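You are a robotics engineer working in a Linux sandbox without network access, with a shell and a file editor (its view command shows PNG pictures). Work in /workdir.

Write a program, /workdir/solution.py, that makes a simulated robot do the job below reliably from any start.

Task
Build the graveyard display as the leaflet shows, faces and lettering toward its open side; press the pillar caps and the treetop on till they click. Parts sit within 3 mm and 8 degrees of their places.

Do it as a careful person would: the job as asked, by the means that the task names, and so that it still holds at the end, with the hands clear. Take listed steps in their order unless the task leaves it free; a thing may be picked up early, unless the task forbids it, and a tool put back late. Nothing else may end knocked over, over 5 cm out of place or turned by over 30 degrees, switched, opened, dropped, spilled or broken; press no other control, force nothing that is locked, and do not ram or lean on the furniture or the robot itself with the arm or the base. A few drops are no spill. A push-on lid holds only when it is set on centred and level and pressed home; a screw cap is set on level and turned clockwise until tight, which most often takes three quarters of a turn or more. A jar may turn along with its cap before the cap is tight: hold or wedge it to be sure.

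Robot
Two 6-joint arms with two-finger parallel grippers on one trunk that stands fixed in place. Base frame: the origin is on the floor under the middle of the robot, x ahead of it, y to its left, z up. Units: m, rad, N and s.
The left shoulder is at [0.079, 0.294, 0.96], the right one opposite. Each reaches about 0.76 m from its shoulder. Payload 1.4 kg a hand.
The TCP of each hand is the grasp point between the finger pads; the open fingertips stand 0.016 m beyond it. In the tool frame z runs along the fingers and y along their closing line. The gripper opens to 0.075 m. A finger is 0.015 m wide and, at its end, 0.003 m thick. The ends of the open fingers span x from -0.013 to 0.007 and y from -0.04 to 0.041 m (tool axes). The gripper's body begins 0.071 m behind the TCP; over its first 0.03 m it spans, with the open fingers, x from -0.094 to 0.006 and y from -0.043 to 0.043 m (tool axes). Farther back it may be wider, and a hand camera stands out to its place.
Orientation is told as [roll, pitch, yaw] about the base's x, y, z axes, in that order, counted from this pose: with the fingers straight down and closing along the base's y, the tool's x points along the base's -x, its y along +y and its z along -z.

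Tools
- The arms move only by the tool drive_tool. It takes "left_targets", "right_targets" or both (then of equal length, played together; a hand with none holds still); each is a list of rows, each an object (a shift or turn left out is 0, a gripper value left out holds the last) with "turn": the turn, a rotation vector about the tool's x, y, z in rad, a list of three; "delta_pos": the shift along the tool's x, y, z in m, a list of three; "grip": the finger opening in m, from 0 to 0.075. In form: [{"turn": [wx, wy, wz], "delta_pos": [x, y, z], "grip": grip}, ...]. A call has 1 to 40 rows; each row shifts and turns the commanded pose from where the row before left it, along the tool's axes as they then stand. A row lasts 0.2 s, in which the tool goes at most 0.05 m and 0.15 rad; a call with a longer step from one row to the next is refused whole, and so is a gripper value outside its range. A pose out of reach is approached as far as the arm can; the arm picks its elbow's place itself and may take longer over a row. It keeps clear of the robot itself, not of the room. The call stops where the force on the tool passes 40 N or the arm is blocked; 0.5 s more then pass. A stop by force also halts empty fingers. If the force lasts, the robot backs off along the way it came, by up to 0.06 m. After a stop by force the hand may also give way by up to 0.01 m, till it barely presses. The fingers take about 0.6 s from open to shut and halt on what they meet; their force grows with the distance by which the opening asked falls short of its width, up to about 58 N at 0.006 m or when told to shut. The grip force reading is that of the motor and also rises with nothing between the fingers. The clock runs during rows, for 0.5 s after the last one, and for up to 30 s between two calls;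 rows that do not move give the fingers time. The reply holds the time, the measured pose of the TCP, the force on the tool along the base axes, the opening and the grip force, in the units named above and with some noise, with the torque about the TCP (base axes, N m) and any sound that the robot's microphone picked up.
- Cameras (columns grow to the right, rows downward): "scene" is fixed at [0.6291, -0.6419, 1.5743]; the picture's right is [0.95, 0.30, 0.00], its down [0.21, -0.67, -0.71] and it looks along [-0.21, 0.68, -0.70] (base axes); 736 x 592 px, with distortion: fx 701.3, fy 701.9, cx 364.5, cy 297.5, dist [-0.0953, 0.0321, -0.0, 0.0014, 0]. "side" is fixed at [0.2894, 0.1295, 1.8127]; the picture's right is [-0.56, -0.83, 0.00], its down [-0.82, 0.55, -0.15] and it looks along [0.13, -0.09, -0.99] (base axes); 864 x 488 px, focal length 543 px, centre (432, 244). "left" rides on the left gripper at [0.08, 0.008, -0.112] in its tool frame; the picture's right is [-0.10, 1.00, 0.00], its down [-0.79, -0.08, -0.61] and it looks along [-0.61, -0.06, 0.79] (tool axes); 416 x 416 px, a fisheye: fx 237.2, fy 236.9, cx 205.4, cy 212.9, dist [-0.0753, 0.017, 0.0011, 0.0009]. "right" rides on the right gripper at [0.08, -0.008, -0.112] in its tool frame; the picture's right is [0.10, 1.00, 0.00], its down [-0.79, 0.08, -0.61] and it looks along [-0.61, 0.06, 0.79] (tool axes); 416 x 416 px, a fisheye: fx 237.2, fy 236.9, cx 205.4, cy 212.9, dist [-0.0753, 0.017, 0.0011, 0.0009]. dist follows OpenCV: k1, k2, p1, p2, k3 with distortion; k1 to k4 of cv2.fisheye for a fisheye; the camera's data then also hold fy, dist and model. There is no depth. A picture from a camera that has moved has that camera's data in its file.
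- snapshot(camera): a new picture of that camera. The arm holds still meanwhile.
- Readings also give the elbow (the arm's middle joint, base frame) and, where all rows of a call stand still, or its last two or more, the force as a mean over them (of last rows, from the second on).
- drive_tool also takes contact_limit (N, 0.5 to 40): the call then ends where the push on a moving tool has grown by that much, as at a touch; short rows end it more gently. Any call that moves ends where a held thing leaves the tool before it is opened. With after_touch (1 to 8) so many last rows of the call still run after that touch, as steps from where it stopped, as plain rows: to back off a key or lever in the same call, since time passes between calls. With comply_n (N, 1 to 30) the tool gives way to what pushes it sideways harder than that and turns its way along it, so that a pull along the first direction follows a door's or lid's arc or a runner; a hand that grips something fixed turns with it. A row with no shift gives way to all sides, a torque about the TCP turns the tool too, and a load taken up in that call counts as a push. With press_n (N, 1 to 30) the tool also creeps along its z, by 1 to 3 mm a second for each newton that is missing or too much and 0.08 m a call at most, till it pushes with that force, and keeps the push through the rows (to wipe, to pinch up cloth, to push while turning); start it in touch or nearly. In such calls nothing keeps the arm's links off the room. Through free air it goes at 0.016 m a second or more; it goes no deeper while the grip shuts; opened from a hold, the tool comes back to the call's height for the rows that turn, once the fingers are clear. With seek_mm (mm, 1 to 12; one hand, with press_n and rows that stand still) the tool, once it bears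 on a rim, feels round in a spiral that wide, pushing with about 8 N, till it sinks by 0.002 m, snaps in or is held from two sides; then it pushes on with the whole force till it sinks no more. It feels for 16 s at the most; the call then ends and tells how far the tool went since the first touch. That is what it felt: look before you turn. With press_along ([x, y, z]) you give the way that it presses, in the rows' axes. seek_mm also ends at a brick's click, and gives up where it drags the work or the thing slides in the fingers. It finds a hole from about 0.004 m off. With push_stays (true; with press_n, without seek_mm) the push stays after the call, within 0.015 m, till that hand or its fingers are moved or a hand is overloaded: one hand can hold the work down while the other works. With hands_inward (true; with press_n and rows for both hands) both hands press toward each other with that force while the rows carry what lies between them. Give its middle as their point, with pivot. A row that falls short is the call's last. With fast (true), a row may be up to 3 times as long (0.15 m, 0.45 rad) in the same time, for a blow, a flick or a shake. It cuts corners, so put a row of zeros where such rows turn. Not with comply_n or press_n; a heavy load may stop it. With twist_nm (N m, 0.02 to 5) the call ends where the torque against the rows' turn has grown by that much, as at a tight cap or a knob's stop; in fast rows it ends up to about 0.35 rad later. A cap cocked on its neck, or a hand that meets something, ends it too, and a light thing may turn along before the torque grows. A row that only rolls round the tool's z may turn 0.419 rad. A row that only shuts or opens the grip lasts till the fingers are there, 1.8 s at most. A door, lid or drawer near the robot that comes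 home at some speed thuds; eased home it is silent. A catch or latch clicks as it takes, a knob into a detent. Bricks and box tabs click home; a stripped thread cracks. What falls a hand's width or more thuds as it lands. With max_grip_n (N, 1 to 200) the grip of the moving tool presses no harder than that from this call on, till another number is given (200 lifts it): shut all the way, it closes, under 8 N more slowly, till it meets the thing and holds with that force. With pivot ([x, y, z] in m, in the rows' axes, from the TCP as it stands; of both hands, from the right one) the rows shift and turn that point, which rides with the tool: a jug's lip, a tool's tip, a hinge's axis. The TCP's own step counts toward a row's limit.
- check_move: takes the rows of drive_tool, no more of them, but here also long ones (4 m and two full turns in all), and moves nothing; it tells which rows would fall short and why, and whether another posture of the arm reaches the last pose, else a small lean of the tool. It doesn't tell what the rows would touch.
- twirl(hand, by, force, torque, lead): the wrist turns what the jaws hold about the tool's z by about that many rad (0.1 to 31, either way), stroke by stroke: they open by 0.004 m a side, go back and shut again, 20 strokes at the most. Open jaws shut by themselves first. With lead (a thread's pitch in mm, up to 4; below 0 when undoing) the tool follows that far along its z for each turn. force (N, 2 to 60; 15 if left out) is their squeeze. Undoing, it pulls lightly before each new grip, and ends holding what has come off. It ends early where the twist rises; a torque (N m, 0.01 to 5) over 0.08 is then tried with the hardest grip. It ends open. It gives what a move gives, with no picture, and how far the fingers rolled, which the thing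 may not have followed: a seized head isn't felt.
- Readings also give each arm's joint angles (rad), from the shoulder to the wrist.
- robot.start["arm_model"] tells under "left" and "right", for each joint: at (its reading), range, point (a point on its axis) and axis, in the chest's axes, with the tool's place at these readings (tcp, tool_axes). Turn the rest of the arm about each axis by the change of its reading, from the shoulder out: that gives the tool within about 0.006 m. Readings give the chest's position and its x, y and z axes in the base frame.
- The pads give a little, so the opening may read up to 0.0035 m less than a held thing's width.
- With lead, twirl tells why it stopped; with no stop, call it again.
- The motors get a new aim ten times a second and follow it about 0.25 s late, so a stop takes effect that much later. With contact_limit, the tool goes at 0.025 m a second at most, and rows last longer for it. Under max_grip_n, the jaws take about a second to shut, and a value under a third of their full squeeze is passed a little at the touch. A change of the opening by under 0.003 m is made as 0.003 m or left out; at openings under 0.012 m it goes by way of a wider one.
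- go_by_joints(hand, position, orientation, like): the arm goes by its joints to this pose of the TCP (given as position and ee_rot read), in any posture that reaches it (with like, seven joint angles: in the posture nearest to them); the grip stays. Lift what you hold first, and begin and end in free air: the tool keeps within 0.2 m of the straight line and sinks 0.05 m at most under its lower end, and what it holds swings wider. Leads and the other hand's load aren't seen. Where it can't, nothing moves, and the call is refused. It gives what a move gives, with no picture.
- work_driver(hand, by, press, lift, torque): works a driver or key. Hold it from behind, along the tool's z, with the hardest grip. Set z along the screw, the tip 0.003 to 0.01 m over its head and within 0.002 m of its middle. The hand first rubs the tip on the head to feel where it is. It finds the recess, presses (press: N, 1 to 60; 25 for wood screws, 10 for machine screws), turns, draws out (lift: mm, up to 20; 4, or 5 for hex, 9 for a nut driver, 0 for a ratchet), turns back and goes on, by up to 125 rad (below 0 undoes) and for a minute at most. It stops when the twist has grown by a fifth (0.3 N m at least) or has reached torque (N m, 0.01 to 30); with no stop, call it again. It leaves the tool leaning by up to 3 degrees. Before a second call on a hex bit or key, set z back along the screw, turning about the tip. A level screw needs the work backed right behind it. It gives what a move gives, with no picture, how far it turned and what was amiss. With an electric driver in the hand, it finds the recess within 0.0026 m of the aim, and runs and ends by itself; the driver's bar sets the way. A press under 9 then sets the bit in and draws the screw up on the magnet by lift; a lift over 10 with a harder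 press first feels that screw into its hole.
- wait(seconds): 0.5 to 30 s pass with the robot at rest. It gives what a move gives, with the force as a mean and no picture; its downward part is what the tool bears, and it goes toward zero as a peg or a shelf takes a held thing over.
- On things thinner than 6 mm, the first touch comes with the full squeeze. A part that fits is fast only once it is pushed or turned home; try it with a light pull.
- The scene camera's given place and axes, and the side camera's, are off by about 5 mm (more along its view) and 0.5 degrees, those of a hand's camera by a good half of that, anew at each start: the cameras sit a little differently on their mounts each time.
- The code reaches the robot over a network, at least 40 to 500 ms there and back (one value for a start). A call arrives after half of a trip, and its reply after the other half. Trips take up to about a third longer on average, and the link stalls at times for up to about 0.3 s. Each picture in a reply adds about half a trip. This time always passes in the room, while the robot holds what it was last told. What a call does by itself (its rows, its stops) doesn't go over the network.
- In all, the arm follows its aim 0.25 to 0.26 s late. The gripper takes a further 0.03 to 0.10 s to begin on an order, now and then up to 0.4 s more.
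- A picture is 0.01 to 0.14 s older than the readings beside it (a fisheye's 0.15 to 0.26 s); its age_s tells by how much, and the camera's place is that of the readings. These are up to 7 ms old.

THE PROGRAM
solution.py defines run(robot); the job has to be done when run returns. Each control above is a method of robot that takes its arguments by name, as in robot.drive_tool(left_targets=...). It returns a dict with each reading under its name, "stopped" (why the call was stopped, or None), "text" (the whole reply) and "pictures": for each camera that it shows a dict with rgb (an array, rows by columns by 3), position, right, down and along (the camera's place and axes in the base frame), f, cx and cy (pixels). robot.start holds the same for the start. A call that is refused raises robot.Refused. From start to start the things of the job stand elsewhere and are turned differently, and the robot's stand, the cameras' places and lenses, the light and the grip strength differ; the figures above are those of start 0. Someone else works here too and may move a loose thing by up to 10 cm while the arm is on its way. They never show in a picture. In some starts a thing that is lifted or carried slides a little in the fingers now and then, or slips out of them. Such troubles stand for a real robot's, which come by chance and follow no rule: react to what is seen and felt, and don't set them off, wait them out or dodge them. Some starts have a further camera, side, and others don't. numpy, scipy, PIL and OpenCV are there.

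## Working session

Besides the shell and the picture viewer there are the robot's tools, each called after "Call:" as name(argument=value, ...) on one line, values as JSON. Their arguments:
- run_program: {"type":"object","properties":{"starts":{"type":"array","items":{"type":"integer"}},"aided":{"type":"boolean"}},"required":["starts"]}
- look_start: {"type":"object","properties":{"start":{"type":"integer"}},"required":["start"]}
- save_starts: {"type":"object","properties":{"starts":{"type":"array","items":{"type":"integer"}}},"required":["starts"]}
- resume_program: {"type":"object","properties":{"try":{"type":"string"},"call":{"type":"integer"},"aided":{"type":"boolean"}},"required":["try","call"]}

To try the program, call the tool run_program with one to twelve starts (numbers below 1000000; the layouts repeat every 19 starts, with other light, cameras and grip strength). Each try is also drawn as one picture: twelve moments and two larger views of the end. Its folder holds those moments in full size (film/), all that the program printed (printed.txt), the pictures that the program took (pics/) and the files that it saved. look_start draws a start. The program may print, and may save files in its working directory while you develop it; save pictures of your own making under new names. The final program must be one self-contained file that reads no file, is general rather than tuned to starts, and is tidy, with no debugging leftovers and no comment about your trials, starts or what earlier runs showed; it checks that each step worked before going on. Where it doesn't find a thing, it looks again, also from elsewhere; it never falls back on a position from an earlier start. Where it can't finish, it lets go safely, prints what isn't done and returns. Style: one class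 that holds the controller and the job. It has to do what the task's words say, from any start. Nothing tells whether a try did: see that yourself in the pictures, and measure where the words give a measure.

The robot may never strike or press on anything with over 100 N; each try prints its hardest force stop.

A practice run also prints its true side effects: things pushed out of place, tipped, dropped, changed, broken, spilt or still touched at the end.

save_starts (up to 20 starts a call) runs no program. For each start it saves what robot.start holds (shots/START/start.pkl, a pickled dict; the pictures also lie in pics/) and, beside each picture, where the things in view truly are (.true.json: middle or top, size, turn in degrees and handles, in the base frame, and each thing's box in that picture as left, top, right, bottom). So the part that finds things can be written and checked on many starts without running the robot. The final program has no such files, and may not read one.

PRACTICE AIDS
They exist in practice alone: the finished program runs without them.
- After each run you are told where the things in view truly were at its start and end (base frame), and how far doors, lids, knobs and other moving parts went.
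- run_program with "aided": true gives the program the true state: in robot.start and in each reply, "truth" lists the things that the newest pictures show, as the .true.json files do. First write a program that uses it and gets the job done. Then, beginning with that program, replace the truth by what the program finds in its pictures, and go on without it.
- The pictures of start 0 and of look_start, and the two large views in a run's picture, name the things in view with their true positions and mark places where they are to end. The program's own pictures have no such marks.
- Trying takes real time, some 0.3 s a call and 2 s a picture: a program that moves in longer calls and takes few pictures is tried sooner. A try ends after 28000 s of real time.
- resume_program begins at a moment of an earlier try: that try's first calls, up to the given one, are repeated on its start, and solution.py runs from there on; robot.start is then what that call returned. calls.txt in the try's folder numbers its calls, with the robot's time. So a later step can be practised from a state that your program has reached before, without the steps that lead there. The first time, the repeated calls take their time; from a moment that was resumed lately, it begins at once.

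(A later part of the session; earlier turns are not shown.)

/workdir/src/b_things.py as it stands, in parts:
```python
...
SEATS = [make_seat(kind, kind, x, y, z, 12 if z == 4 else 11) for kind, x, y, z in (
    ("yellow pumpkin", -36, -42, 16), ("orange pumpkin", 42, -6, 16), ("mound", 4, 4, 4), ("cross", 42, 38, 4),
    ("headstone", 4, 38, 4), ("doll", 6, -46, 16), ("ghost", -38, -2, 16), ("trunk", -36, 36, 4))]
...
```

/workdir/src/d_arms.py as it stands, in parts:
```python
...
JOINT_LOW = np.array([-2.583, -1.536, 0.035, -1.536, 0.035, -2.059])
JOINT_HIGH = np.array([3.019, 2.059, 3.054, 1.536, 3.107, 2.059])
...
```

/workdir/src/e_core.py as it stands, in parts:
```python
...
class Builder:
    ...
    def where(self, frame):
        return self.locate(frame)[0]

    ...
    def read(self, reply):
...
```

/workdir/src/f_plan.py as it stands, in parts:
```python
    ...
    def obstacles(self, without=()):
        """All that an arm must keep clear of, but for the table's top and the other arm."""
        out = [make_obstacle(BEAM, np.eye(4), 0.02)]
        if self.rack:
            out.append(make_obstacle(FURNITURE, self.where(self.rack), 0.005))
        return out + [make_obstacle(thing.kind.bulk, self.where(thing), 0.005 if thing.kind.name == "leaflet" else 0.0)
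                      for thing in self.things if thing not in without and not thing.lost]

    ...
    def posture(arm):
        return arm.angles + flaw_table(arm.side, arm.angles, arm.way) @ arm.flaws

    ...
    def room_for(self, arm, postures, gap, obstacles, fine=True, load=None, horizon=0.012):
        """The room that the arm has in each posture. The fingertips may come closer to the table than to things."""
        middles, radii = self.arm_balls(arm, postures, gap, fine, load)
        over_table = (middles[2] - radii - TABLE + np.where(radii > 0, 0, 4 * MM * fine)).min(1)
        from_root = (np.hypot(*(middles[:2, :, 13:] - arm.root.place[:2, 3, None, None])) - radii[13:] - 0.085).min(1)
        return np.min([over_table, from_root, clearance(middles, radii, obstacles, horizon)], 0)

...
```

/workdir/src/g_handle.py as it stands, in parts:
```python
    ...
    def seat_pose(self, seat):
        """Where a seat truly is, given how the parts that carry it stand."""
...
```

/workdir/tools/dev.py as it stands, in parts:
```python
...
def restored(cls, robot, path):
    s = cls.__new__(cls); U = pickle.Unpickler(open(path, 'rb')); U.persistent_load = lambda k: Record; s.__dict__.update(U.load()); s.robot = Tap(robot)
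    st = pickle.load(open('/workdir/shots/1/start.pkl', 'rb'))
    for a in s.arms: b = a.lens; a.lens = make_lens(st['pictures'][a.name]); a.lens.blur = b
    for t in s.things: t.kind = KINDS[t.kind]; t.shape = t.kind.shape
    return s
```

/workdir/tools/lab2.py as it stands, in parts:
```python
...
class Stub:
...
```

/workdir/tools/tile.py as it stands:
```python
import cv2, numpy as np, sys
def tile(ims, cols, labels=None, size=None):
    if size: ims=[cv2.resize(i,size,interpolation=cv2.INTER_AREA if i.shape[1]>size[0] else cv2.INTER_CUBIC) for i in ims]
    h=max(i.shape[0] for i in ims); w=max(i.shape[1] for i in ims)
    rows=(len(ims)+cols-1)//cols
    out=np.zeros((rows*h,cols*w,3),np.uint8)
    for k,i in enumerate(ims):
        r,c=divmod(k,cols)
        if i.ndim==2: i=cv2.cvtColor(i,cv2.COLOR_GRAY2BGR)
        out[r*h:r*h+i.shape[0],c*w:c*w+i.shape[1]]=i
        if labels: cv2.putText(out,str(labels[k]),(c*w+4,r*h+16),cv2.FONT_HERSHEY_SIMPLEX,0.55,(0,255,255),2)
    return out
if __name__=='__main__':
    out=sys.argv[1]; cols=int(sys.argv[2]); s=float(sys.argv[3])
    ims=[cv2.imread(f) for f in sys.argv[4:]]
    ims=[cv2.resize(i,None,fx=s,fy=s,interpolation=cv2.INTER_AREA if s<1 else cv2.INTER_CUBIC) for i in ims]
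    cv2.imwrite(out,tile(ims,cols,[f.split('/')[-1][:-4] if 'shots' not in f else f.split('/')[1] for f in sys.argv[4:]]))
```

```bash
cd /workdir; cat src/f_plan.py src/g_handle.py
```

```text
    # ------------------------------------------------------------ planning

    def obstacles(self, without=()):
        """All that an arm must keep clear of, but for the table's top and the other arm."""
        out = [make_obstacle(BEAM, np.eye(4), 0.02)]
        if self.rack:
            out.append(make_obstacle(FURNITURE, self.where(self.rack), 0.005))
        return out + [make_obstacle(thing.kind.bulk, self.where(thing), 0.005 if thing.kind.name == "leaflet" else 0.0)
                      for thing in self.things if thing not in without and not thing.lost]

    def other(self, arm):
        return self.arms[arm is self.arms[0]]

    def arm_obstacle(self, arm):
        middles, radii = self.arm_balls(arm, self.posture(arm)[None], arm.gap, False)
        corners = middles[:, 0].T[:, None] + radii[:, None, None] * np.vstack([np.eye(3), -np.eye(3)])
        return make_obstacle(model([solid(corners.reshape(-1, 3) / MM, "hand")]), np.eye(4), 0.03)

    @staticmethod
    def posture(arm):
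        return arm.angles + flaw_table(arm.side, arm.angles, arm.way) @ arm.flaws

    @staticmethod
    def arm_balls(arm, postures, gap, fine, load=None):
        frames = arm.root.place @ arm_frames(arm.side, postures)
        groups = LINK_BALLS + [(6, hand_balls([arm.side], gap, fine))]
        if load is not None:
            groups.append((6, np.c_[load, np.zeros(len(load))]))
        return (np.concatenate([carried(frames[:, link], balls) for link, balls in groups], 2),
                np.concatenate([balls[:, 3] for _, balls in groups]).astype(np.float32))

    def room_for(self, arm, postures, gap, obstacles, fine=True, load=None, horizon=0.012):
        """The room that the arm has in each posture. The fingertips may come closer to the table than to things."""
        middles, radii = self.arm_balls(arm, postures, gap, fine, load)
        over_table = (middles[2] - radii - TABLE + np.where(radii > 0, 0, 4 * MM * fine)).min(1)
        from_root = (np.hypot(*(middles[:2, :, 13:] - arm.root.place[:2, 3, None, None])) - radii[13:] - 0.085).min(1)
        return np.min([over_table, from_root, clearance(middles, radii, obstacles, horizon)], 0)

    @staticmethod
    def strain(arm, tools):
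        """Postures for tool poses, and a cost that grows without bound toward the ends of the arm's range."""
        postures, spare = solve_arm(arm.side, inverse(arm.root.place) @ tools)
        margin = np.minimum(postures - JOINT_LOW - np.maximum(arm.flaws[6:12], 0),
                            JOINT_HIGH - postures + np.minimum(arm.flaws[6:12], 0)).min(-1)
        with np.errstate(divide="ignore"):
            cost = 0.05 / np.maximum(margin - 0.03, 0) + 0.08 / np.sqrt(np.maximum(spare - 0.5 * MM, 0))
        return postures, cost

    def make_station(self, grasps, place, care=1.0, extra=0.0, source=False):
        """A pose at which a thing is taken up or put down, with hopeful costs of all grasps of both arms there."""
        tools = place @ grasps.tools
        hopeful = (np.abs((place @ grasps.held)[..., 2, 1]) < 0.3) & (tools[..., 2, 2] < -0.15) & (source | ~grasps.leaning)
        tools = tools[hopeful]
        lowest = np.min([tools[:, 2] @ point - radius for point, radius in (
            ((0.0885, 0, -0.123, 1), 0.02), ((-0.097, 0, -0.065, 1), 0.008), ((0, 0, 0.015, 1), 0))], 0)
        shared = (grasps.costs[hopeful] + extra + care * 2.5 * (1 + tools[:, 2, 2]) + np.where(lowest < TABLE, np.inf, 0)
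                  + 12 * np.abs((place @ grasps.held)[..., 2, 1][hopeful]))
        costs = np.full((2,) + hopeful.shape, np.inf, np.float32)
        for row, arm in zip(costs, self.arms):
            row[hopeful] = shared + care * self.strain(arm, tools)[1]
        return Record(place=place, costs=costs, checked=np.isinf(costs), best=costs.min(2), settles=None)

    def check_station(self, station, grasps, index, beyond, obstacles):
        """Replace the most promising hopeful costs of one arm at a station by true ones."""
        arm = self.arms[index]
        promise = np.where(station.checked[index], np.inf, station.costs[index] + beyond[:, None]).ravel()
        chosen = np.argsort(promise)[:40]
        families, variants = np.unravel_index(chosen[np.isfinite(promise[chosen])], grasps.costs.shape)
        for opening in np.unique(grasps.openings[families, variants]):
            at = tuple(k[grasps.openings[families, variants] == opening] for k in (families, variants))
            tools = station.place @ grasps.tools[at]
            ways = [tools] + [way for k in (0.4, 1) for way in (tools @ pose(-Z * k * STAND_OFF), pose(Z * k * STAND_OFF) @ tools)]
            postures, strain = self.strain(arm, np.array(ways))
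            room = self.room_for(arm, postures.reshape(-1, 6), opening, obstacles).reshape(len(ways), -1).min(0)
            with np.errstate(divide="ignore"):
                station.costs[index][at] += 3 * MM / np.maximum(room - 0.7 * MM, 0) - 0.26 + 0.2 * (strain.max(0) - strain[0])
            station.checked[index][at] = True
        station.best = station.costs.min(2)

    def free_spots(self, thing, obstacles):
        """Roomy spots on the table: one near each arm and one between them."""
        grid = np.stack(np.meshgrid(np.arange(-0.08, 0.48, 0.01), np.arange(-0.205, 0.05, 0.01), [0.008]), -1)
        points = apply(self.where(self.rack), grid.reshape(-1, 3))
        room = clearance(points.T[..., None], np.zeros(1), obstacles + self.reserved, 0.07) - thing.shape.radius
        spots = []
        for wish in ((0.42, 0.2), (0.42, -0.2), (0.38, 0.0)):
            score = np.where(room > 0.008, room - 0.2 * np.linalg.norm(points[:, :2] - wish, axis=1), -np.inf)
            for spot in spots:
                score[np.linalg.norm(points[:, :2] - spot, axis=1) < 0.05] = -np.inf
            if np.isfinite(score.max()):
                spots.append(points[score.argmax(), :2])
        return spots

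    def stopovers(self, thing, grasps, obstacles):
        """Stations on the table where the thing can be set down and taken anew."""
        kind, stations = thing.kind, []
        now = self.where(thing)[2, :3]
        ups = [] if kind.name == "fence" else [Z, now] if now[2] < 0.9 and thing.parent is None else [Z]
        if now[2] < -0.5 or thing is self.arms[0].held or thing is self.arms[1].held:
            ups += kind.rests[1:] if ups else []
        for x, y in self.free_spots(thing, obstacles):
            for up in ups:
                for yaw in np.arange(0, 360 / kind.turns if up is Z else 360, 30) * DEG:
                    stations.append(self.make_station(grasps, resting(thing.shape, rot_z(yaw) @ turn(least_turn(up, Z)), x, y), 0.5))
                if up is Z and now[2] < 0.5 and kind.rights:
                    upright = stations[-1]
                    for yaw in np.arange(0, 360, 30) * DEG:
                        for lean in np.array([X, Y][:1 if kind.turns == ROUND else 2]) * kind.rights * DEG:
                            stations.append(self.make_station(grasps, resting(thing.shape, rot_z(yaw) @ turn(lean), x, y), 0.5, 1.0))
                            stations[-1].settles = upright
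        return stations

    def plan(self, thing, goals, direct=True, grasps=None):
        """The first move of the cheapest way to bring a thing to one of the goal poses, or None."""
        grasps = grasps or grasp_table(thing.kind)
        obstacles = self.obstacles([thing])
        source = self.make_station(grasps, self.where(thing), 0.5, source=True)
        ends = [self.make_station(grasps, goal) for goal in goals]
        move = self.cheapest(grasps, source, [], ends, True, obstacles) if direct else None
        if move is None or move.cost > 7:
            stops = self.stopovers(thing, grasps, obstacles)
            move = self.cheapest(grasps, source, stops, ends, direct, obstacles) or move
        return move

    def cheapest(self, grasps, source, stops, ends, direct, obstacles):
        for _ in range(60):
            layers = [(ends, np.zeros(len(ends)))]
            onward = [np.min([end.best for end in ends], 0)]
            for _ in range(3 if stops else 0):
                layers.append((stops, np.array([((stop.settles or stop).best + onward[-1]).min() + 2 for stop in stops])))
                onward.append(np.min([stop.best + value for stop, value in zip(*layers[-1])], 0))
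            totals = [(source.best + cost).min() if direct or level else np.inf for level, cost in enumerate(onward)]
            if not np.isfinite(min(totals)):
                return None
            station, moves, sure = source, [], True
            for level in range(int(np.argmin(totals)), -1, -1):
                index, family = np.unravel_index((station.best + onward[level]).argmin(), station.best.shape)
                stations, values = layers[level]
                target = stations[np.argmin([other.best[index, family] for other in stations] + values)]
                taking, putting = (s.costs[index, family].argmin() for s in (station, target))
                moves.append(Record(arm=self.arms[index], cost=min(totals), final=level == 0, width=grasps.widths[family],
                                    spot=grasps.spots[family], grasp=grasps.tools[family, taking],
                                    held=grasps.held[family, taking], opening=grasps.openings[family, taking],
                                    leaning=grasps.leaning[taking], goal=target.place,
                                    tool=target.place @ grasps.tools[family, putting]))
                for one, variant, beyond in ((station, taking, onward[level]), (target, putting, station.best)):
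                    if not one.checked[index, family, variant]:
                        sure = False
                        self.check_station(one, grasps, index, beyond[index], obstacles)
                station = target.settles or target
            if sure:
                return moves[0]
        return None

    def route(self, arm, goal, gap):
        """Postures that lead to the goal posture clear of everything, or None."""
        obstacles, start = self.obstacles([arm.held]) + [self.arm_obstacle(self.other(arm))], self.posture(arm)
        load = apply(arm.held.place, arm.held.kind.points) if arm.held else None
        weights = np.array([0.5, 0.5, 0.4, 0.25, 0.2, 0.08])

        def room(postures):
            return self.room_for(arm, postures, gap, obstacles, False, load, 0.03)

        share, lift, fold = self.chance.random((3, 90, 1))
        share = np.clip(2 * share - 0.5, 0, 1)
        nodes = (start + share * (goal - start) + lift ** 2 * [0, -0.9, 0, 0, 0, 0]
                 + (1.3 * fold - 0.3) * lift * [0, -0.4, 0.9, -0.6, 0, 0])
        nodes[60:] += self.chance.normal(size=(30, 6)) * [0.2, 0.1, 0.1, 0.3, 0.3, 0.4]
        nodes = np.clip(nodes, JOINT_LOW + 0.12, JOINT_HIGH - 0.12)
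        nodes = np.vstack([start, goal, nodes[room(nodes) > 0.02]])
        at_ends = room(nodes[:2])
        lengths = np.linalg.norm((nodes[:, None] - nodes) * weights, axis=-1)
        costs, checked = lengths + 0.04, set()
        for _ in range(150):
            total, before = shortest_path(costs, indices=1, return_predecessors=True)
            if total[0] > 100:
                return None
            path = [0]
            while path[-1] != 1:
                path.append(before[path[-1]])
            legs = [leg for leg in zip(path, path[1:]) if leg not in checked]
            if not legs:
                return nodes[path]
            for a, b in legs:
                postures = np.linspace(nodes[a], nodes[b], int(lengths[a, b] / 0.012) + 2)
                from_ends = np.linalg.norm((postures[:, None] - nodes[:2]) * weights, axis=-1)
                wanted = np.minimum(0.028, (at_ends + 0.35 * from_ends).min(1))
                lack = np.max(wanted - room(postures))
                costs[a, b] = costs[b, a] = costs[a, b] + (1000 if lack > max(0.3 * at_ends.min(), 0.002) + 0.003 else 15 * max(lack, 0))
                checked |= {(a, b), (b, a)}
        return None

    # ------------------------------------------------------------ handling

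    def travel(self, arm, tool, gap=None, rest=0):
        """Bring the tool to a pose by a clear route, setting the fingers on the way."""
        goal = solve_arm(arm.side, inverse(arm.root.place) @ tool)[0]
        postures = self.route(arm, goal, arm.gap if gap is None else gap)
        if postures is None:
            raise RuntimeError("no clear route")
        path, before = [], arm.angles
        for posture in postures[1:]:
            q = posture - arm.flaws[6:12]
            q = posture - flaw_table(arm.side, q, np.sign(q - before)) @ arm.flaws
            rows = int(np.max(np.abs(q - before) / [0.05, 0.06, 0.07, 0.1, 0.1, 0.1])) + 2
            path += [before + (q - before) * (0.5 - 0.5 * np.cos(np.pi * k / rows)) for k in range(1, rows + 1)]
            before = q
        arm.parked = False
        self.follow(arm, path, rest, **({} if gap is None else {"grip": gap}))
        if norm(self.where(arm)[:3, 3] - tool[:3, 3]) > 0.012:
            raise RuntimeError("the arm did not get through")

    def park(self, arm):
        if not arm.parked:
            self.travel(arm, pose((0.28, 0.45 * arm.side, 0.98), hand_turn(0, 15 * DEG)))
            arm.parked = True

    def take(self, thing, move):
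        """Pinch a thing as the move says and lift it."""
        arm = move.arm
        self.park(self.other(arm))
        expected = self.where(thing)
        self.travel(arm, expected @ move.grasp @ pose(-Z * STAND_OFF), move.opening, 3)
        self.loosen(thing, (0.5, 0.5, 0, 0, 0, 1))
        if not self.track(self.snapshot(arm), thing, (6, 6, 0.3, 0.5, 0.5, 10)):
            thing.lost = True
            raise RuntimeError(f"the {thing.kind.name} is not where it was")
        tool = self.where(thing) @ move.grasp
        for _ in range(3):
            self.glide(arm, tool @ pose(-Z * 0.55 * STAND_OFF), 2)
            self.glide(arm, tool, 6, 1, free=False)
            self.note("landed", difference(self.where(arm), tool), arm)
            if norm(self.where(arm)[:3, 3] - tool[:3, 3]) < 2 * MM:
                break
        self.set_grip(arm, 0)
        self.note("grip", arm, move)
        if not -4.5 * MM < arm.gap - move.width < (12 if move.leaning else 4) * MM:
            self.release(arm, move.opening)
            raise RuntimeError(f"the fingers did not get the {thing.kind.name}")
        self.attach(thing, arm)
        held = thing.place @ move.held
        middle = apply(held, move.spot)
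        thing.place = shifted(turned_about(thing.place, middle, least_turn(held[:3, 1], Y)), -Y * middle[1])
        settled = thing.slot.start + np.array([1, 3, 5])
        self.covariance[settled] = self.covariance[:, settled] = 0
        arm.held, arm.pinch = thing, middle * [1, 0, 1]
        self.loosen(thing, (0.3, 0.25, 0.3, 0.7, 1, 0.7), arm.pinch)
        self.glide(arm, shifted(self.where(arm), Z * STAND_OFF), 5, 3)
        self.track_held(self.snapshot(arm))

    def release(self, arm, gap):
        """Let go and draw the hand back along its fingers."""
        if arm.held:
            self.attach(arm.held, None)
            arm.held = None
        self.set_grip(arm, gap)
        self.glide(arm, self.where(arm) @ pose(-Z * STAND_OFF), 4, 3)

    def track_held(self, view):
        arm = view.arm
        self.loosen(arm.held, (0.15, 0.03, 0.15, 0.1, 0.3, 0.1), arm.pinch)
        return self.track(view, arm.held, (1, 0.1, 3, 0.5, 4, 0.5), arm.pinch)

    def put_down(self, thing, move):
        """Set the held thing on the table."""
        arm = move.arm
        goal = move.tool @ inverse(move.held)
        self.travel(arm, shifted(goal, Z * 0.03) @ inverse(thing.place))
        self.glide(arm, shifted(goal, -Z * 0.5 * MM) @ inverse(thing.place), 6, 1, free=False)
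        self.release(arm, move.opening)
        self.loosen(thing, (1.5, 1.5, 1, 3, 3, 4))
        thing.lost = not self.track(self.snapshot(arm), thing, (6, 6, 1, 5, 5, 10))

    def seat_pose(self, seat):
        """Where a seat truly is, given how the parts that carry it stand."""
        plinth = self.where(self.plinth)
        place = plinth @ seat.place
        tops = [apply(self.where(self.seated[name]), (0, 0, 0.06)) for name in seat.on]
        if tops:
            place[:2, 3] = np.mean(tops, 0)[:2]
        if len(tops) == 2:
            place[:3, :3] = rot_z(np.arctan2(*(tops[1] - tops[0])[1::-1]))
        return place

    def sight_seat(self, arm, seat):
        view = self.snapshot(arm)
        self.loosen(self.plinth, (0.15, 0.15, 0, 0, 0, 0.1))
        if not self.track(view, self.plinth, (5, 5, 0, 0, 0, 3)):
            self.plinth.lost = True
            raise RuntimeError("the plinth is not where it was")
        for name in seat.on:
            self.loosen(self.seated[name], (0.1, 0.1, 0, 0.15, 0.15, 0.3))
            self.track(view, self.seated[name], (0.3, 0.3, 0.3, 2, 2, 2))
        self.note("held", view, arm.held, self.fit(view, arm.held))

    def likely_gap(self, thing, seat, misses):
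        """The shift from the seat that is most likely to fit, given the tool poses that did not."""
        slope = both(self.where(self.plinth)[:3, :3]) @ self.relate(self.plinth, thing)[1]
        spread = (slope @ self.covariance @ slope.T)[:2, :2]
        grid = np.stack(np.meshgrid(*[np.arange(-24, 25) * 0.25 * MM] * 2), -1)
        belief = 0
        for share, wider in ((0.7, spread + np.eye(2) * (0.35 * MM) ** 2), (0.3, 6 * spread + np.eye(2) * (0.8 * MM) ** 2)):
            belief += share / np.sqrt(np.linalg.det(wider)) * np.exp(-0.5 * np.sum(grid @ np.linalg.inv(wider) * grid, -1))
        middle = self.seat_pose(seat)[:2, 3]
        for miss in misses:
            tried = (self.where(self.plinth) @ miss @ thing.place)[:2, 3] - middle
            belief *= 1 - 0.6 * np.exp(-0.5 * np.sum((grid - tried) ** 2, -1) / (0.55 * MM) ** 2)
        return np.r_[grid.reshape(-1, 2)[blurred(belief, 2.5).argmax()], 0]

    def insert(self, thing, seat, move):
        """Lower the held thing into its seat. Where it meets the rim, lift it and try again."""
        arm = move.arm
        spin = pose(rotation=move.goal[:3, :3].T @ (move.tool @ inverse(move.held))[:3, :3])
        spin = pose(rotation=rot_z(wrap(yaw_of(move.goal) - yaw_of(self.seat_pose(seat))))) @ spin

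        def tool(height, aside=np.zeros(3)):
            return shifted(self.seat_pose(seat) @ spin, aside + Z * height) @ inverse(thing.place)

        def offset():
            return self.where(thing)[:3, 3] - self.seat_pose(seat)[:3, 3]

        def bottom(height):
            return self.seat_pose(seat)[:3, 3] + Z * height

        rim, lift = seat.depth, Z * 12 * MM
        self.travel(arm, tool(rim + 0.035))
        trim, gain, misses = np.zeros(3), 0.8, []
        for attempt in range(50):
            looking = attempt % 9 == 0
            height = rim + (7 if looking else 0.5) * MM
            aside = self.likely_gap(thing, seat, misses)
            self.land(arm, tool(height, aside - trim), bottom(height), lift, 3 if looking else 1)
            error = (offset() - aside - Z * height) * [1, 1, looking]
            self.note("hover", offset(), aside, seat, arm)
            trim, gain = trim + gain * error, max(0.3, gain / (1 + gain))
            if looking:
                self.sight_seat(arm, seat)
            elif norm(error) < 1.8 * MM:
                misses.append(self.relate(self.plinth, arm)[0])
                self.glide(arm, shifted(self.where(arm), -Z * (offset()[2] - max(rim - 7 * MM, -2 * MM))), 4, 1, free=False)
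                misses.append(self.relate(self.plinth, arm)[0])
                self.note("try", offset(), aside, seat, arm)
                if seat.clicks:
                    if self.click(thing, seat, arm, offset):
                        return
                elif offset()[2] < rim - 3 * MM:
                    self.glide(arm, shifted(self.where(arm), -Z * (offset()[2] + 4 * MM)), 3 + int(offset()[2] / 0.008), 1, free=False)
                    self.note("down", offset(), aside, seat, arm)
                    if offset()[2] < 3 * MM:
                        return
                    self.glide(arm, shifted(self.where(arm), Z * (rim + 3 * MM - offset()[2])), 3, free=False)
                elif len(misses) <= 2:
                    touching = self.relate(self.plinth, thing)[0]
                    touching[2, 3] += rim - 0.7 * MM - offset()[2]
                    self.fuse([sighting(self.plinth, thing, touching, np.diag([0, 0, (0.7 * MM) ** -2, 0, 0, 0]))])
        self.glide(arm, tool(rim + 0.035), 3)
        raise RuntimeError(f"the {seat.name} does not go in")

    def place(self, thing, seat, move):
        arm = move.arm
        self.insert(thing, seat, move)
        self.release(arm, move.width + OPENING)
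        self.attach(thing, self.plinth)
        spin = wrap(yaw_of(thing.place) - yaw_of(seat.place), 2 * np.pi / thing.kind.turns)
        self.reset(thing, self.plinth, seat.place @ pose(rotation=rot_z(yaw_of(thing.place) - yaw_of(seat.place) - spin * (seat.kind.name != "treetop"))),
                   (0.3, 0.3, 0.3, 1, 1, 2))
        view = self.snapshot(arm)
        self.track(view, self.plinth, (5, 5, 0, 0, 0, 3))
        self.track(view, thing, (3, 3, 5, 6, 6, 6))
        self.note("placed", thing, seat)
        self.seated[seat.name] = thing

    def seat_goals(self, seat):
        yaws = np.arange(0, 360, 15) * DEG if seat.kind.name == "treetop" else [0]
        return [self.seat_pose(seat) @ pose(rotation=rot_z(yaw)) for yaw in yaws]

    def fill(self, seat):
        """Make the next move toward filling a seat."""
        loose = [thing for thing in self.things if thing.kind is seat.kind and thing not in self.seated.values()]
        for thing in sorted(loose, key=lambda thing: self.where(thing)[0, 3]):
            move = self.plan(thing, self.seat_goals(seat))
            self.note("plan", thing, seat, move)
            if move:
                self.take(thing, move)
                if move.final:
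                    self.place(thing, seat, move)
                else:
                    self.put_down(thing, move)
                return
        raise RuntimeError(f"no way to bring the {seat.name} to its place")
```

```bash
cd /workdir; cat tools/dev.py tools/mk.sh tools/brief.py tools/mont.py tools/lab2.py tmp/e8.py; cat tmp/t30.py; ls runs | tail -20
```

```text
# ======================= dev harness
import pickle, os
np.set_printoptions(precision=2, suppress=True, linewidth=200)
D6 = np.array([1e3] * 3 + [1 / DEG] * 3)
def extra(r): return [l for l in r['text'].split('\n') if not (l.startswith(('left_', 'right_', 'chest', 't:', 'drive_tool t', 'wait t', 'go_by_joints t')) or 'joints allow' in l)]
def show(im, s=4, g=0.7):
    im = (255 * (np.clip(im, 0, 255) / 255.) ** g).astype(np.uint8)[::-1, ::-1, ::-1]
    return cv2.resize(im, None, fx=s, fy=s, interpolation=cv2.INTER_CUBIC if s >= 1 else cv2.INTER_AREA)
def trio(v, c, s=3):
    b = c.box; return np.hstack([show(v.image[b[1]:b[3], b[0]:b[2]], s), show(c.painting, s), show(128 + 3 * c.error * v.usable[b[1]:b[3], b[0]:b[2], None], s, 1)])
class Tap:
    def __init__(s, robot): s.r = robot; s.start = robot.start; s.Refused = robot.Refused; s.n = 0; s.log = []; s.truth = robot.start.get('truth'); s.t = 0
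    def __getattr__(s, name):
        f = getattr(s.r, name)
        def g(**k):
            r = f(**k); s.n += 1; s.t = r.get('t', s.t)
            if r.get('truth'): s.truth = r['truth']
            s.log.append((s.n, name, k, {a: b for a, b in r.items() if a != 'pictures'}))
            return r
        return g
NAMES = {'plinth': 'plinth', 'yellow': 'yellow pumpkin', 'orange': 'orange pumpkin', 'mound': 'mound', 'cross': 'cross', 'headstone': 'headstone', 'doll': 'doll', 'ghost': 'ghost', 'trunk': 'trunk', 'pillar': 'pillar', 'fence': 'fence'}
def truths(T):
    T = T['things'] if isinstance(T, dict) else T
    return [([v for k, v in NAMES.items() if k in t['name']][0], pose([*t['centre'][:2], t['centre'][2] - t['size'][2] / 2], rot_z(t['yaw'] * DEG))) for t in T]
MIDS = {'yellow pumpkin': (0, 0, .012), 'orange pumpkin': (0, 0, .0145), 'doll': (0, -.0025, .0225), 'ghost': (0, 0, .0195)}
class Dev(Builder):
    def __init__(s, robot):
        Builder.__init__(s, Tap(robot))
    def from_truth(s):
        for k, T in truths(s.robot.truth):
            T[2, 3] = TABLE + (.004 if k in ('fence', 'cross', 'trunk') else 0)
            if k == 'doll': T = T @ pose((0, .0025, 0))
            t = s.add_thing(KINDS[k], T, [.002, .002, .0001, .001, .001, .02] if k != 'plinth' else [.001, .001, 1e-5, 1e-4, 1e-4, .01])
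            if k == 'plinth': s.plinth = t
        f = s.all('fence'); P = np.mean([t.place for t in f], 0); P = pose([*P[:2, 3], TABLE], f[0].place[:3, :3] @ rot_z(np.pi * (f[0].place[1, 0] > 0))); s.rack = s.add_thing(KINDS['rack'], P, [.002, .002, 1e-4, .001, .001, .02])
        c, t = s.all('cross')[0].place[:3, 3], s.all('trunk')[0].place[:3, 3]; d = (t - c) / norm(t - c)
        s.add_thing(KINDS['stand'], pose([*(c - .0075 * d)[:2], TABLE], rot_z(np.arctan2(d[1], d[0]))), [.002, .002, 1e-4, .001, .001, .02])
        s.add_thing(KINDS['leaflet'], P @ pose((.2, .105, 0)), [.02, .01, 1e-4, .001, .001, .03])
    def all(s, k): return [t for t in s.things if t.kind.name == k]
    def say(s, *a): print(s.robot.n, *a)
    def see(s, arm, things, tag=None):
        v, R = s.look(arm, things)
        s.say('see', arm.name, *[f'{t.kind.name} q{f.misfit:.2f} s{f.surprise:.1f}' if f else 'none' for t, f in zip(things, R)])
        if tag:
            for t, f in zip(things, R):
                if f: b = f.copy.box; cv2.imwrite(f'{s.robot.n:03d}_{tag}_{t.kind.name.split()[0]}.png', trio(v, f.copy, min(4, 420 / max(b[2] - b[0], b[3] - b[1]))))
        return v, R
    def bearing(s, arm, p): d = np.asarray(p)[:2] - arm_root(arm.side)[:2, 3]; return np.arctan2(d[1], d[0])
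    def park0(s, arm): s.swing(arm, pose([.28, .45 * arm.side, .98], hand_turn(0, .26))); arm.parked = True
    pics = True
    def note(s, what, *a):
        if what in ('track', 'held'):
            v, t, f = a
            s.say(' ', t.kind.name, f'q{f.misfit:.2f} s{f.surprise:.1f}' if f else 'none', 'err', s.err(t), *([t.place[:3, 3] * 1e3] if t is v.arm.held else []))
            if f and s.pics: b = f.copy.box; cv2.imwrite(f'{s.robot.n:03d}_{t.kind.name.split()[0]}.png', trio(v, f.copy, min(4, 420 / max(b[2] - b[0], b[3] - b[1]))))
        elif what == 'reply':
            e = extra(a[0])
            if e or a[0]['stopped']: s.say('  !', a[0]['stopped'], e)
        elif what == 'landed': s.say('  landed', a[0] * D6, a[1].force)
        elif what == 'grip': s.say(f'  grip {a[0].gap*1e3:.1f} of {a[1].width*1e3:.1f}, {a[0].squeeze} N')
        elif what in ('try', 'down', 'hover'): s.say(' ', what, a[0] * 1e3 - [0, 0, a[2].depth * 1e3 * (what != 'down')], 'aside', a[1][:2] * 1e3, 'F', a[3].force[2], *(['err', s.err(a[3].held)] if what != 'hover' else []))
        elif what == 'placed':
            d = difference(a[0].place, a[1].place) * D6; d[5] = wrap(d[5], 360 / a[0].kind.turns); s.say('  PLACED', a[1].name, d)
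        elif what == 'plan':
            t, seat, m = a
            s.say(f'PLAN t{s.robot.t:.0f} cpu{time.process_time():.0f}', seat.name, s.where(t)[:2, 3], *([m.arm.name, f'cost {m.cost:.1f} final {m.final} tilts {np.arccos(-(s.where(t) @ m.grasp)[2,2])/DEG:.0f} {np.arccos(-m.tool[2,2])/DEG:.0f} w{m.width*1e3:.0f} z{apply(m.held,m.spot)[2]*1e3:.0f} lean {m.leaning}'] if m else ['NONE']))
        else: s.say(' ', what, *a)
    def err(s, t):
        T = s.robot.truth; T = T['things'] if isinstance(T, dict) else T or []
        C = [np.array(x['centre']) for x in T if t.kind.name.split()[0] in x['name']]; P = [np.array(x['centre']) for x in T if 'plinth' in x['name']]
        if P: s.true_plinth = P[0]
        if not C or not hasattr(s, 'true_plinth') or t is s.plinth: return ''
        c = apply(s.where(t), MIDS.get(t.kind.name, t.shape.middle)) - apply(s.where(s.plinth), [0, 0, .0135]) + s.true_plinth + [0, 0, .0005]
        return ((c - min(C, key=lambda x: norm(x - c))) * 1e3).round(1)
    def snapshot(s, arm):
        v = Builder.snapshot(s, arm); s.dump = getattr(s, 'dump', []); s.flush(); s.last = (v, s.robot.n); return v
    def flush(s):
        if getattr(s, 'last', None):
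            v, n = s.last; s.last = None
            pickle.dump(dict(n=n, cam=v.arm.name, image=v.image.astype(np.uint8), usable=v.usable, **v.scene), open(f'view_{n:04d}.pkl', 'wb')) if hasattr(v, 'scene') else 0
    def fit(s, v, t):
        f = Builder.fit(s, v, t); a = v.arm; v.fitted = getattr(v, 'fitted', set()) | {s.things.index(t)}; s.stamp(v); return f
    def fuse(s, S):
        Builder.fuse(s, S)
        if getattr(s, 'last', None) and s.last[1] == s.robot.n and hasattr(s.last[0], 'fitted'): s.stamp(s.last[0])
    def stamp(s, v):
        a = v.arm; v.scene = dict(pose=s.where(a.camera), mount=a.camera.place, gap=a.gap, fitted=v.fitted, things=[(t.kind.name, s.where(t), t is a.held) for t in s.things], truth=s.robot.truth)
    def calibrate(s, arm):
        s.swing(arm, pose([.36, .2 * arm.side, 1.03], hand_turn(0, 85 * DEG)), 3); s.study_hand(arm)
        c = s.plinth.place[:3, 3]; a = s.bearing(arm, c)
        for da, t, back, z, roll in ((0, 20, .1, .93, 0), (45, 10, .06, .88, 10), (-45, 10, .06, .88, -10), (-20, 40, .12, .87, 15), (20, 35, .12, .88, -15), (0, 0, .06, .86, 0)):
            b = a + da * DEG; T = pose([c[0] - back * np.cos(b), c[1] - back * np.sin(b), z], hand_turn(b, t * DEG) @ rot_x(roll * DEG))
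            q, spare = solve_arm(arm.side, inverse(arm.root.place) @ T)
            if spare < .015 or min((q - JOINT_LOW).min(), (JOINT_HIGH - q).min()) < .1: continue
            s.swing(arm, T, 3); s.see(arm, [s.plinth])
        arm.parked = False
        s.say('flaws', arm.flaws[6:12] * 1e3, 'mount', difference(arm.camera.place, CAMERA_MOUNTS[arm.side]) * D6)
    def keep(s, tag):
        s.flush(); r = s.robot; s.robot = None; L = [a.lens for a in s.arms]; K = [t.kind for t in s.things]
        for a in s.arms: a.lens = a.lens.blur
        for t in s.things: t.kind = t.kind.name; t.shape = None
        P = pickle.Pickler(open(f'state_{tag}.pkl', 'wb')); P.persistent_id = lambda o: 'R' if o is Record else None; P.dump(s.__dict__); del P; s.robot = r
        for a, l in zip(s.arms, L): a.lens = l
        for t, k in zip(s.things, K): t.kind = k; t.shape = k.shape
        s.say('kept', tag)
def plain(r): return SimpleNamespace(**r.__dict__)
def restored(cls, robot, path):
    s = cls.__new__(cls); U = pickle.Unpickler(open(path, 'rb')); U.persistent_load = lambda k: Record; s.__dict__.update(U.load()); s.robot = Tap(robot)
    st = pickle.load(open('/workdir/shots/1/start.pkl', 'rb'))
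    for a in s.arms: b = a.lens; a.lens = make_lens(st['pictures'][a.name]); a.lens.blur = b
    for t in s.things: t.kind = KINDS[t.kind]; t.shape = t.kind.shape
    return s
#!/bin/bash
cd /workdir; (echo "import os; os.environ['OPENBLAS_NUM_THREADS']='1'"; cat src/[a-y]_*.py tools/dev.py $1) > /workdir/solution.py; python -m pyflakes solution.py 2>/dev/null | grep -i undefined; python -c "import ast;ast.parse(open('/workdir/solution.py').read())"
import sys,re
for d in sys.argv[1:]:
    n=0; print('==',d)
    for l in open(f'/workdir/runs/{d}/printed.txt'):
        l=re.sub(' +',' ',l.rstrip()); w=l.split()
        if len(w)<2: continue
        if w[1]=='try': n+=1
        elif w[1]=='PLAN': n=0; print(l[:110])
        elif w[1]=='down': print('  ',n,'tries',re.sub('aside.*F','F',l))
        elif w[1] in('FAILED','!','truth'): print('  ',n,l[:140])
import sys; sys.path.insert(0,'/workdir/tools')
from tile import tile; import cv2,glob,os
d=sys.argv[1]; fs=[f for p in sys.argv[2:] for f in sorted(glob.glob(f'/workdir/runs/{d}/{p}*.png'))]
ims=[cv2.imread(f) for f in fs]; W,H=(660,240) if len(fs)>4 else (1300,330)
ims=[cv2.resize(i,None,fx=min(W/i.shape[1],H/i.shape[0]),fy=min(W/i.shape[1],H/i.shape[0]),interpolation=cv2.INTER_AREA) for i in ims]
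cv2.imwrite('/workdir/tmp/a.png',tile(ims,2 if len(fs)>4 else 1,[os.path.basename(f)[:-4] for f in fs]))
import os; os.environ['OPENBLAS_NUM_THREADS']='1'
import sys,pickle,glob; sys.path.insert(0,'/workdir/tools')
from tile import tile
import multiprocessing as mp
exec(compile(''.join(open(f).read() for f in sorted(glob.glob('/workdir/src/[a-y]_*.py'))+['/workdir/tools/dev.py']),'all','exec'))
class Stub:
    Refused=Exception
    def __init__(s,st): s.start=pickle.load(open(f'/workdir/shots/{st}/start.pkl','rb')); s.start['truth']=None
    def snapshot(s,camera): return {'pictures':{camera:s.next}}
def replay(st,run='016'):
    S,T=pickle.load(open(f'/workdir/runs/{run}_start{st}/survey.pkl','rb')); r=Stub(st); r.start['truth']=T; s=Dev(r); s.say=lambda *a:None
    def feed(x):
        arm=s.arms[x.cam=='right']; r.next=x.picture; arm.way=x.way; arm.gap=x.gap; s.wander(arm,.3); return arm
    return s,S,feed
def run(robot):
    s=Dev(robot); s.from_truth(); L,R=s.arms
    s.park0(L); s.calibrate(R); s.park0(R); s.calibrate(L); s.keep('cal')
    for seat in SEATS[:15]:
        for k in range(4):
            if seat.name in s.seated or any(n not in s.seated for n in seat.on): break
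            try: s.fill(seat)
            except RuntimeError as e:
                s.say('FAILED',e)
                if any(a.held for a in s.arms): s.keep('stuck'); print('\n'*3000); return
                if 'no way' in str(e): break
                if 'slipped' in str(e):
                    t=[t for t in s.things if t.lost][0]; a=[a for a in s.arms if not a.parked][0]; s.set_grip(a,.04); s.glide(a,shifted(s.where(a),Z*.04),3,3); s.snapshot(a)
                    T=min([T for k,T in truths(s.robot.truth) if k==t.kind.name],key=lambda T:norm(T[:2,3]-t.place[:2,3])); s.say('truth',T[:3,3]); T[2,3]=TABLE
                    s.reset(t,None,T,(1.5,1.5,.1,.1,.1,1))
        s.keep(seat.name.replace(' ','_'))
    s.park(L); s.park(R); s.keep('fenced')
    pickle.dump(s.robot.log,open('log.pkl','wb'))
    print('\n'*3000)
exec(open('/workdir/tools/lab2.py').read())
import json
def setup(st):
    r=Stub(st); T={}
    for f in sorted(glob.glob(f'shots/{st}/pics/*.true.json')):
        for t in json.load(open(f))['things']: T[t['name'],tuple(t['centre'])]=t
    r.start['truth']=list(T.values()); s=Dev(r); s.from_truth(); return s
if __name__=='__main__':
  for st in map(int,sys.argv[1:]):
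    s=setup(st); print('start',st,s.plinth.place[:2,3])
    for seat in SEATS:
        L=sorted([t for t in s.all(seat.kind.name) if t not in s.seated.values()],key=lambda t:t.place[0,3])
        if not L: continue
        t=L[0]; t0=time.process_time(); m=s.plan(t,s.seat_goals(seat)); s.note('plan',t,seat,m); t1=time.process_time()
        if m:
            a=m.arm; a.angles=solve_arm(a.side,inverse(a.root.place)@pose((0.28, 0.45 * a.side, 0.98), hand_turn(0, 15 * DEG)))[0]
            p=s.route(a,solve_arm(a.side,inverse(a.root.place)@s.where(t)@m.grasp@pose(-Z*STAND_OFF))[0],m.opening)
            print('     ',round(t1-t0,2),'route',None if p is None else len(p),round(time.process_time()-t1,2))
        s.reset(t,s.plinth,seat.place,[0]*6); s.seated[seat.name]=t
016_start0
016_start1
016_start13
016_start15
016_start2
016_start5
016_start7
016_start9
017_start1
018_start1
018_start12
018_start3
019_start1
019_start3
020_start1
020_start3
021_start1
021_start3
022_start1
022_start3
```

```bash
cd /workdir; grep -n "" runs/022_start1/printed.txt | awk -F: '$2!=""' | tail -22 | cut -c1-220; sed -n '268,280p' runs/022_start1/calls.txt | cut -c1-250; ls runs/022_start1 | head -30; grep -n "" runs/022_start3/printed.txt | awk -F: '$2!=""' | tail -32 | cut -c1-200
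```

```text
185:251 PLAN t501 cpu19 front right pillar [0.56 0.24] left cost 0.8 final True tilts 20 20 w18 z49 lean False
186:253   pillar q0.12 s1.5 err [-2.   1.   0.1]
187:255   landed [ 0.86 -1.01 -0.21  0.04  0.04 -0.07] [-2.2  0.4  0.5]
188:256   grip 17.3 of 18.0, 54.2 N
189:258   pillar q0.10 s1.9 err [ 0.7 -1.   0.2] [17.04 -0.   56.04]
190:261   hover [-0.81 -0.16  7.22] aside [0. 0.] F -0.23
191:262   plinth q0.19 s1.4 err 
192:262   pillar q0.30 s1.9 err [-0.5 -0.4  1.5] [17.14  0.28 55.85]
193:264   hover [ 0.31 -0.68  0.75] aside [0. 0.] F 0.1
194:265   try [-0.52 -0.59 -8.17] aside [0. 0.] F 0.9 err [-1.2  0.1  2. ]
195:266   down [-0.4  -0.58  1.76] aside [0. 0.] F 5.1 err [-1.1  0.1  1.9]
196:269   plinth q0.16 s0.9 err 
197:269   pillar q0.12 s1.3 err [-0.7  0.8  0.2]
198:269   PLACED front right pillar [ 0.18 -0.09  0.17  0.45  0.56  0.14]
199:269 kept front_right_pillar
200:269 PLAN t535 cpu21 back fence [0.46 0.2 ] left cost 1.4 final True tilts 30 30 w4 z38 lean False
201:271   fence q0.27 s3.3 err [-1.8  0.9  0. ]
202:273   landed [-0.66 -1.25  0.13 -0.02  0.17 -0.12] [ 0.6 -0.6 -0.2]
203:274   grip 3.0 of 4.0, 53.4 N
204:276   fence q0.37 s1.9 err [ 0.   1.9 -0.4] [19.63 -0.   42.57]
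205:277 FAILED the arm did not get through
206:277 kept stuck
268 535.2 s drive_tool
269 535.4 s snapshot
270 540.6 s drive_tool
271 540.8 s snapshot
272 542.0 s drive_tool
273 544.1 s drive_tool
274 545.1 s drive_tool
275 547.4 s drive_tool
276 547.6 s snapshot
277 553.2 s drive_tool
033_orange.png
042_orange.png
046_orange.png
046_plinth.png
053_orange.png
053_plinth.png
056_mound.png
061_mound.png
066_mound.png
068_mound.png
075_mound.png
079_mound.png
079_plinth.png
086_mound.png
086_plinth.png
089_cross.png
094_cross.png
098_cross.png
098_plinth.png
105_cross.png
105_plinth.png
107_headstone.png
112_headstone.png
116_headstone.png
116_plinth.png
131_headstone.png
131_plinth.png
133_doll.png
138_doll.png
142_doll.png
241:352   pillar q0.17 s0.7 err [-47.3   6.2   0.1]
242:354   landed [-5.54 -3.43 -4.28 -0.62  1.18  0.33] [0.5 0.3 0.1]
243:356   landed [-2.61 -1.   -1.44 -0.29  0.67 -0.15] [ 0.2 -0.2  0.7]
244:358   landed [-3.06 -2.13 -1.46 -0.23  0.72 -0.03] [-0.2  0.4  1.4]
245:359   grip 0.0 of 18.0, 39.2 N
246:361 FAILED the fingers did not get the pillar
247:361 PLAN t677 cpu27 front right pillar [0.27 0.3 ] left cost 3.0 final False tilts 20 20 w18 z49 lean False
248:363   pillar q0.18 s0.7 err [-47.1   6.3   0.1]
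249:365   landed [-2.44 -1.45 -2.31 -0.31  1.1  -0.01] [-0.6  1.3  2. ]
250:367   landed [-2.24 -1.93 -1.93 -0.58  0.92 -0.16] [-0.4  0.3 -0.1]
251:369   landed [-1.93 -1.5  -2.18 -0.34  0.77  0.21] [-0.7 -0.2  0.9]
252:370   grip 0.0 of 18.0, 39.4 N
253:372 FAILED the fingers did not get the pillar
254:372 PLAN t694 cpu28 front right pillar [0.27 0.3 ] left cost 3.0 final False tilts 20 20 w18 z49 lean False
255:374   pillar q0.18 s0.8 err [-46.8   6.5   0.1]
256:376   landed [-2.53 -2.51 -2.37 -0.64  0.85 -0.05] [0.6 0.  0. ]
257:378   landed [-3.07 -2.54 -1.71 -0.52  0.72  0.14] [-0.2  0.3  0.6]
258:380   landed [-2.35 -1.94 -2.06 -0.46  0.78  0.08] [-0.4  0.   0.1]
259:381   grip 0.0 of 18.0, 38.7 N
260:383 FAILED the fingers did not get the pillar
261:383 PLAN t711 cpu29 front right pillar [0.27 0.3 ] left cost 3.0 final False tilts 20 20 w18 z49 lean False
262:385   pillar q0.16 s0.7 err [-46.6   6.6   0.1]
263:387   landed [-2.87 -1.38 -1.72 -0.46  0.94 -0.12] [-0.9  0.   0.4]
264:389   landed [-3.36 -1.84 -1.16 -0.33  0.68  0.07] [-0.4  0.9  0.3]
265:391   landed [-1.65 -2.28 -1.38 -0.41  0.82  0.22] [ 0.  -0.3  1.1]
266:392   grip 0.0 of 18.0, 39.0 N
267:394 FAILED the fingers did not get the pillar
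268:394 kept front_right_pillar
269:394 kept back_fence
270:394 kept left_fence
271:394 kept right_fence
272:395 kept fenced
```

```bash
cd /workdir; cat > tmp/t40.py <<'E'
exec(open('/workdir/tools/lab2.py').read())
r=Stub(1)
s=restored(Dev,r,'runs/022_start1/state_stuck.pkl')
L=s.arms[0]
print('angles',L.angles,'cmd',L.command,'flaws',L.flaws[6:12],'force',L.force)
print('low',JOINT_LOW,'high',JOINT_HIGH)
print(s.where(L), s.where(s.plinth))
print(s.where(L.held), s.seat_pose(SEATS[12]))
print('room',s.room_for(L,s.posture(L)[None],L.gap,s.obstacles([L.held]),horizon=.05))
for t in s.things: print(t.kind.name, s.where(t)[:3,3])
E
python tmp/t40.py; grep -n "" runs/022_start3/printed.txt | awk -F: '$2!=""' | sed -n '150,200p' | cut -c1-200; ls runs/022_start1 | grep -v png | grep -v view
```

```text
angles [ 0.46  1.21  0.3   1.4   1.09 -1.12] cmd [ 0.46  1.22  0.31  1.39  1.08 -1.13] flaws [ 0.01 -0.    0.01 -0.05  0.01  0.04] force [ 0.2 -0.3  0.5]
low [-2.58 -1.54  0.04 -1.54  0.04 -2.06] high [3.02 2.06 3.05 1.54 3.11 2.06]
[[ 0.05  1.    0.02  0.53]
 [ 0.86 -0.03 -0.51  0.02]
 [-0.51  0.04 -0.86  0.89]
 [ 0.    0.    0.    1.  ]] [[-0.03  1.    0.    0.46]
 [-1.   -0.03  0.    0.02]
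 [ 0.   -0.    1.    0.74]
 [ 0.    0.    0.    1.  ]]
[[-0.04  1.   -0.04  0.53]
 [-1.   -0.04  0.02  0.01]
 [ 0.02  0.04  1.    0.85]
 [ 0.    0.    0.    1.  ]] [[-0.03  1.    0.    0.53]
 [-1.   -0.03  0.    0.02]
 [ 0.    0.    1.    0.76]
 [ 0.    0.    0.    1.  ]]
room [0.05]
plinth [0.46 0.02 0.74]
pillar [ 0.39 -0.05  0.74]
pillar [0.53 0.09 0.74]
pillar [ 0.52 -0.05  0.74]
pillar [0.39 0.09 0.74]
fence [0.54 0.2  0.74]
fence [0.5  0.2  0.74]
fence [0.53 0.01 0.85]
headstone [0.49 0.02 0.74]
cross [ 0.49 -0.02  0.74]
trunk [0.49 0.06 0.74]
mound [0.46 0.02 0.74]
orange pumpkin [ 0.45 -0.02  0.76]
yellow pumpkin [ 0.64 -0.27  0.74]
ghost [0.46 0.06 0.76]
doll [0.41 0.02 0.76]
rack [0.5  0.2  0.74]
stand [ 0.5  -0.18  0.74]
leaflet [0.6  0.   0.74]
150:217   trunk q0.10 s0.8 err [-0.4  0.4 -0.5]
151:217   PLACED trunk [-0.03  0.04  0.06 -0.71 -0.23  0.  ]
152:217 kept trunk
153:217 PLAN t455 cpu19 back left pillar [0.27 0.29] left cost 1.1 final True tilts 20 20 w18 z49 lean False
154:220   pillar q0.35 s1.3 err [ 3.7 -1.3  0.1]
155:222   landed [-2.5  -1.33 -1.02 -0.5   0.56 -0.12] [0.  0.3 0.4]
156:224   landed [-1.67 -3.83 12.67 -2.24  0.5   0.75] [0.1 2.3 9.6]
157:226   landed [-6.67 -9.87 11.04 -3.46  1.83  0.76] [-0.7  0.   8.5]
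158:227   grip 0.0 of 18.0, 39.8 N
159:229 FAILED the fingers did not get the pillar
160:229 PLAN t481 cpu19 back left pillar [0.27 0.29] left cost 1.0 final True tilts 20 20 w18 z49 lean False
161:231   pillar q0.19 s0.8 err [-49.7   5.    0.1]
162:233   landed [-2.93 -1.16 -1.15 -0.53  0.56  0.02] [-0.7  0.4  0.1]
163:235   landed [-3.5  -1.15 -1.78 -0.17  0.49 -0.13] [-0.5 -0.5  0.6]
164:237   landed [-2.64 -1.18 -0.9  -0.2   0.73  0.12] [-0.2  0.5  0.6]
165:238   grip 0.0 of 18.0, 39.9 N
166:240 FAILED the fingers did not get the pillar
167:240 PLAN t497 cpu20 back left pillar [0.27 0.29] left cost 1.0 final True tilts 20 20 w18 z49 lean False
168:242   pillar q0.17 s0.7 err [-49.4   5.1   0.1]
169:244   landed [-3.97 -1.53 -1.87 -0.75  0.85 -0.02] [ 0.5 -0.5 -0.1]
170:246   landed [-3.56 -1.   -0.78 -0.63  0.86 -0.12] [ 0.5 -0.1  0.8]
171:248   landed [-3.48 -1.2  -0.76 -0.24  0.77 -0.01] [-0.1  0.2  0.6]
172:249   grip 0.0 of 18.0, 38.8 N
173:251 FAILED the fingers did not get the pillar
174:251 PLAN t513 cpu20 back left pillar [0.27 0.29] left cost 1.0 final True tilts 20 20 w18 z49 lean False
175:253   pillar q0.16 s0.7 err [-49.2   5.2   0.1]
176:255   landed [-3.25 -1.6  -1.3  -0.5   0.64 -0.2 ] [0.8 0.1 0.7]
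177:257   landed [-3.54 -1.75 -1.37 -0.11  0.51 -0.25] [0.1 0.2 0.2]
178:259   landed [-2.51 -1.69 -1.31 -0.18  0.5  -0.27] [-0.6  1.   0.5]
179:260   grip 0.0 of 18.0, 39.7 N
180:262 FAILED the fingers did not get the pillar
181:262 kept back_left_pillar
182:262 PLAN t529 cpu21 back right pillar [0.27 0.29] left cost 3.7 final False tilts 20 20 w18 z49 lean False
183:264   pillar q0.17 s0.7 err [-49.    5.3   0.1]
184:266   landed [-2.48 -1.28 -0.23 -0.23  0.68 -0.03] [-0.8  0.2  0.4]
185:268   landed [-2.15 -1.43 -1.2  -0.24  0.43 -0.33] [ 0.1 -0.9  0.8]
186:270   landed [-3.42 -1.56 -1.62 -0.44  0.65 -0.1 ] [0.6 0.4 0.6]
187:271   grip 0.0 of 18.0, 39.0 N
188:273 FAILED the fingers did not get the pillar
189:273 PLAN t546 cpu22 back right pillar [0.27 0.29] left cost 3.7 final False tilts 20 20 w18 z49 lean False
190:275   pillar q0.16 s0.7 err [-48.7   5.4   0.1]
191:277   landed [-3.6  -2.19 -2.3  -0.46  0.66 -0.02] [ 1.1 -0.2 -0.9]
192:279   landed [-2.77 -1.   -1.27 -0.33  0.48 -0.09] [-0.1  0.5  0.2]
193:281   landed [-3.27 -1.41 -1.11 -0.21  0.58 -0.3 ] [-0.3 -1.2  0.5]
194:282   grip 0.0 of 18.0, 39.0 N
195:284 FAILED the fingers did not get the pillar
196:284 PLAN t563 cpu23 back right pillar [0.27 0.29] left cost 3.7 final False tilts 20 20 w18 z49 lean False
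197:286   pillar q0.17 s0.7 err [-48.5   5.5   0.1]
198:288   landed [-2.52 -0.84 -1.17 -0.67  0.65 -0.01] [ 0.2 -0.2  1.1]
199:290   landed [-3.14 -2.22 -1.08 -0.5   0.44 -0.27] [-0.5  0.1  1.5]
200:292   landed [-1.53 -2.09 -1.07 -0.27  0.45 -0.08] [-0.7  0.2  0.7]
calls.txt
film
pics
printed.txt
solution.py
state_back_left_pillar.pkl
state_back_right_pillar.pkl
state_cal.pkl
state_cross.pkl
state_doll.pkl
state_front_left_pillar.pkl
state_front_right_pillar.pkl
state_ghost.pkl
state_headstone.pkl
state_mound.pkl
state_orange_pumpkin.pkl
state_stuck.pkl
state_trunk.pkl
state_yellow_pumpkin.pkl
```

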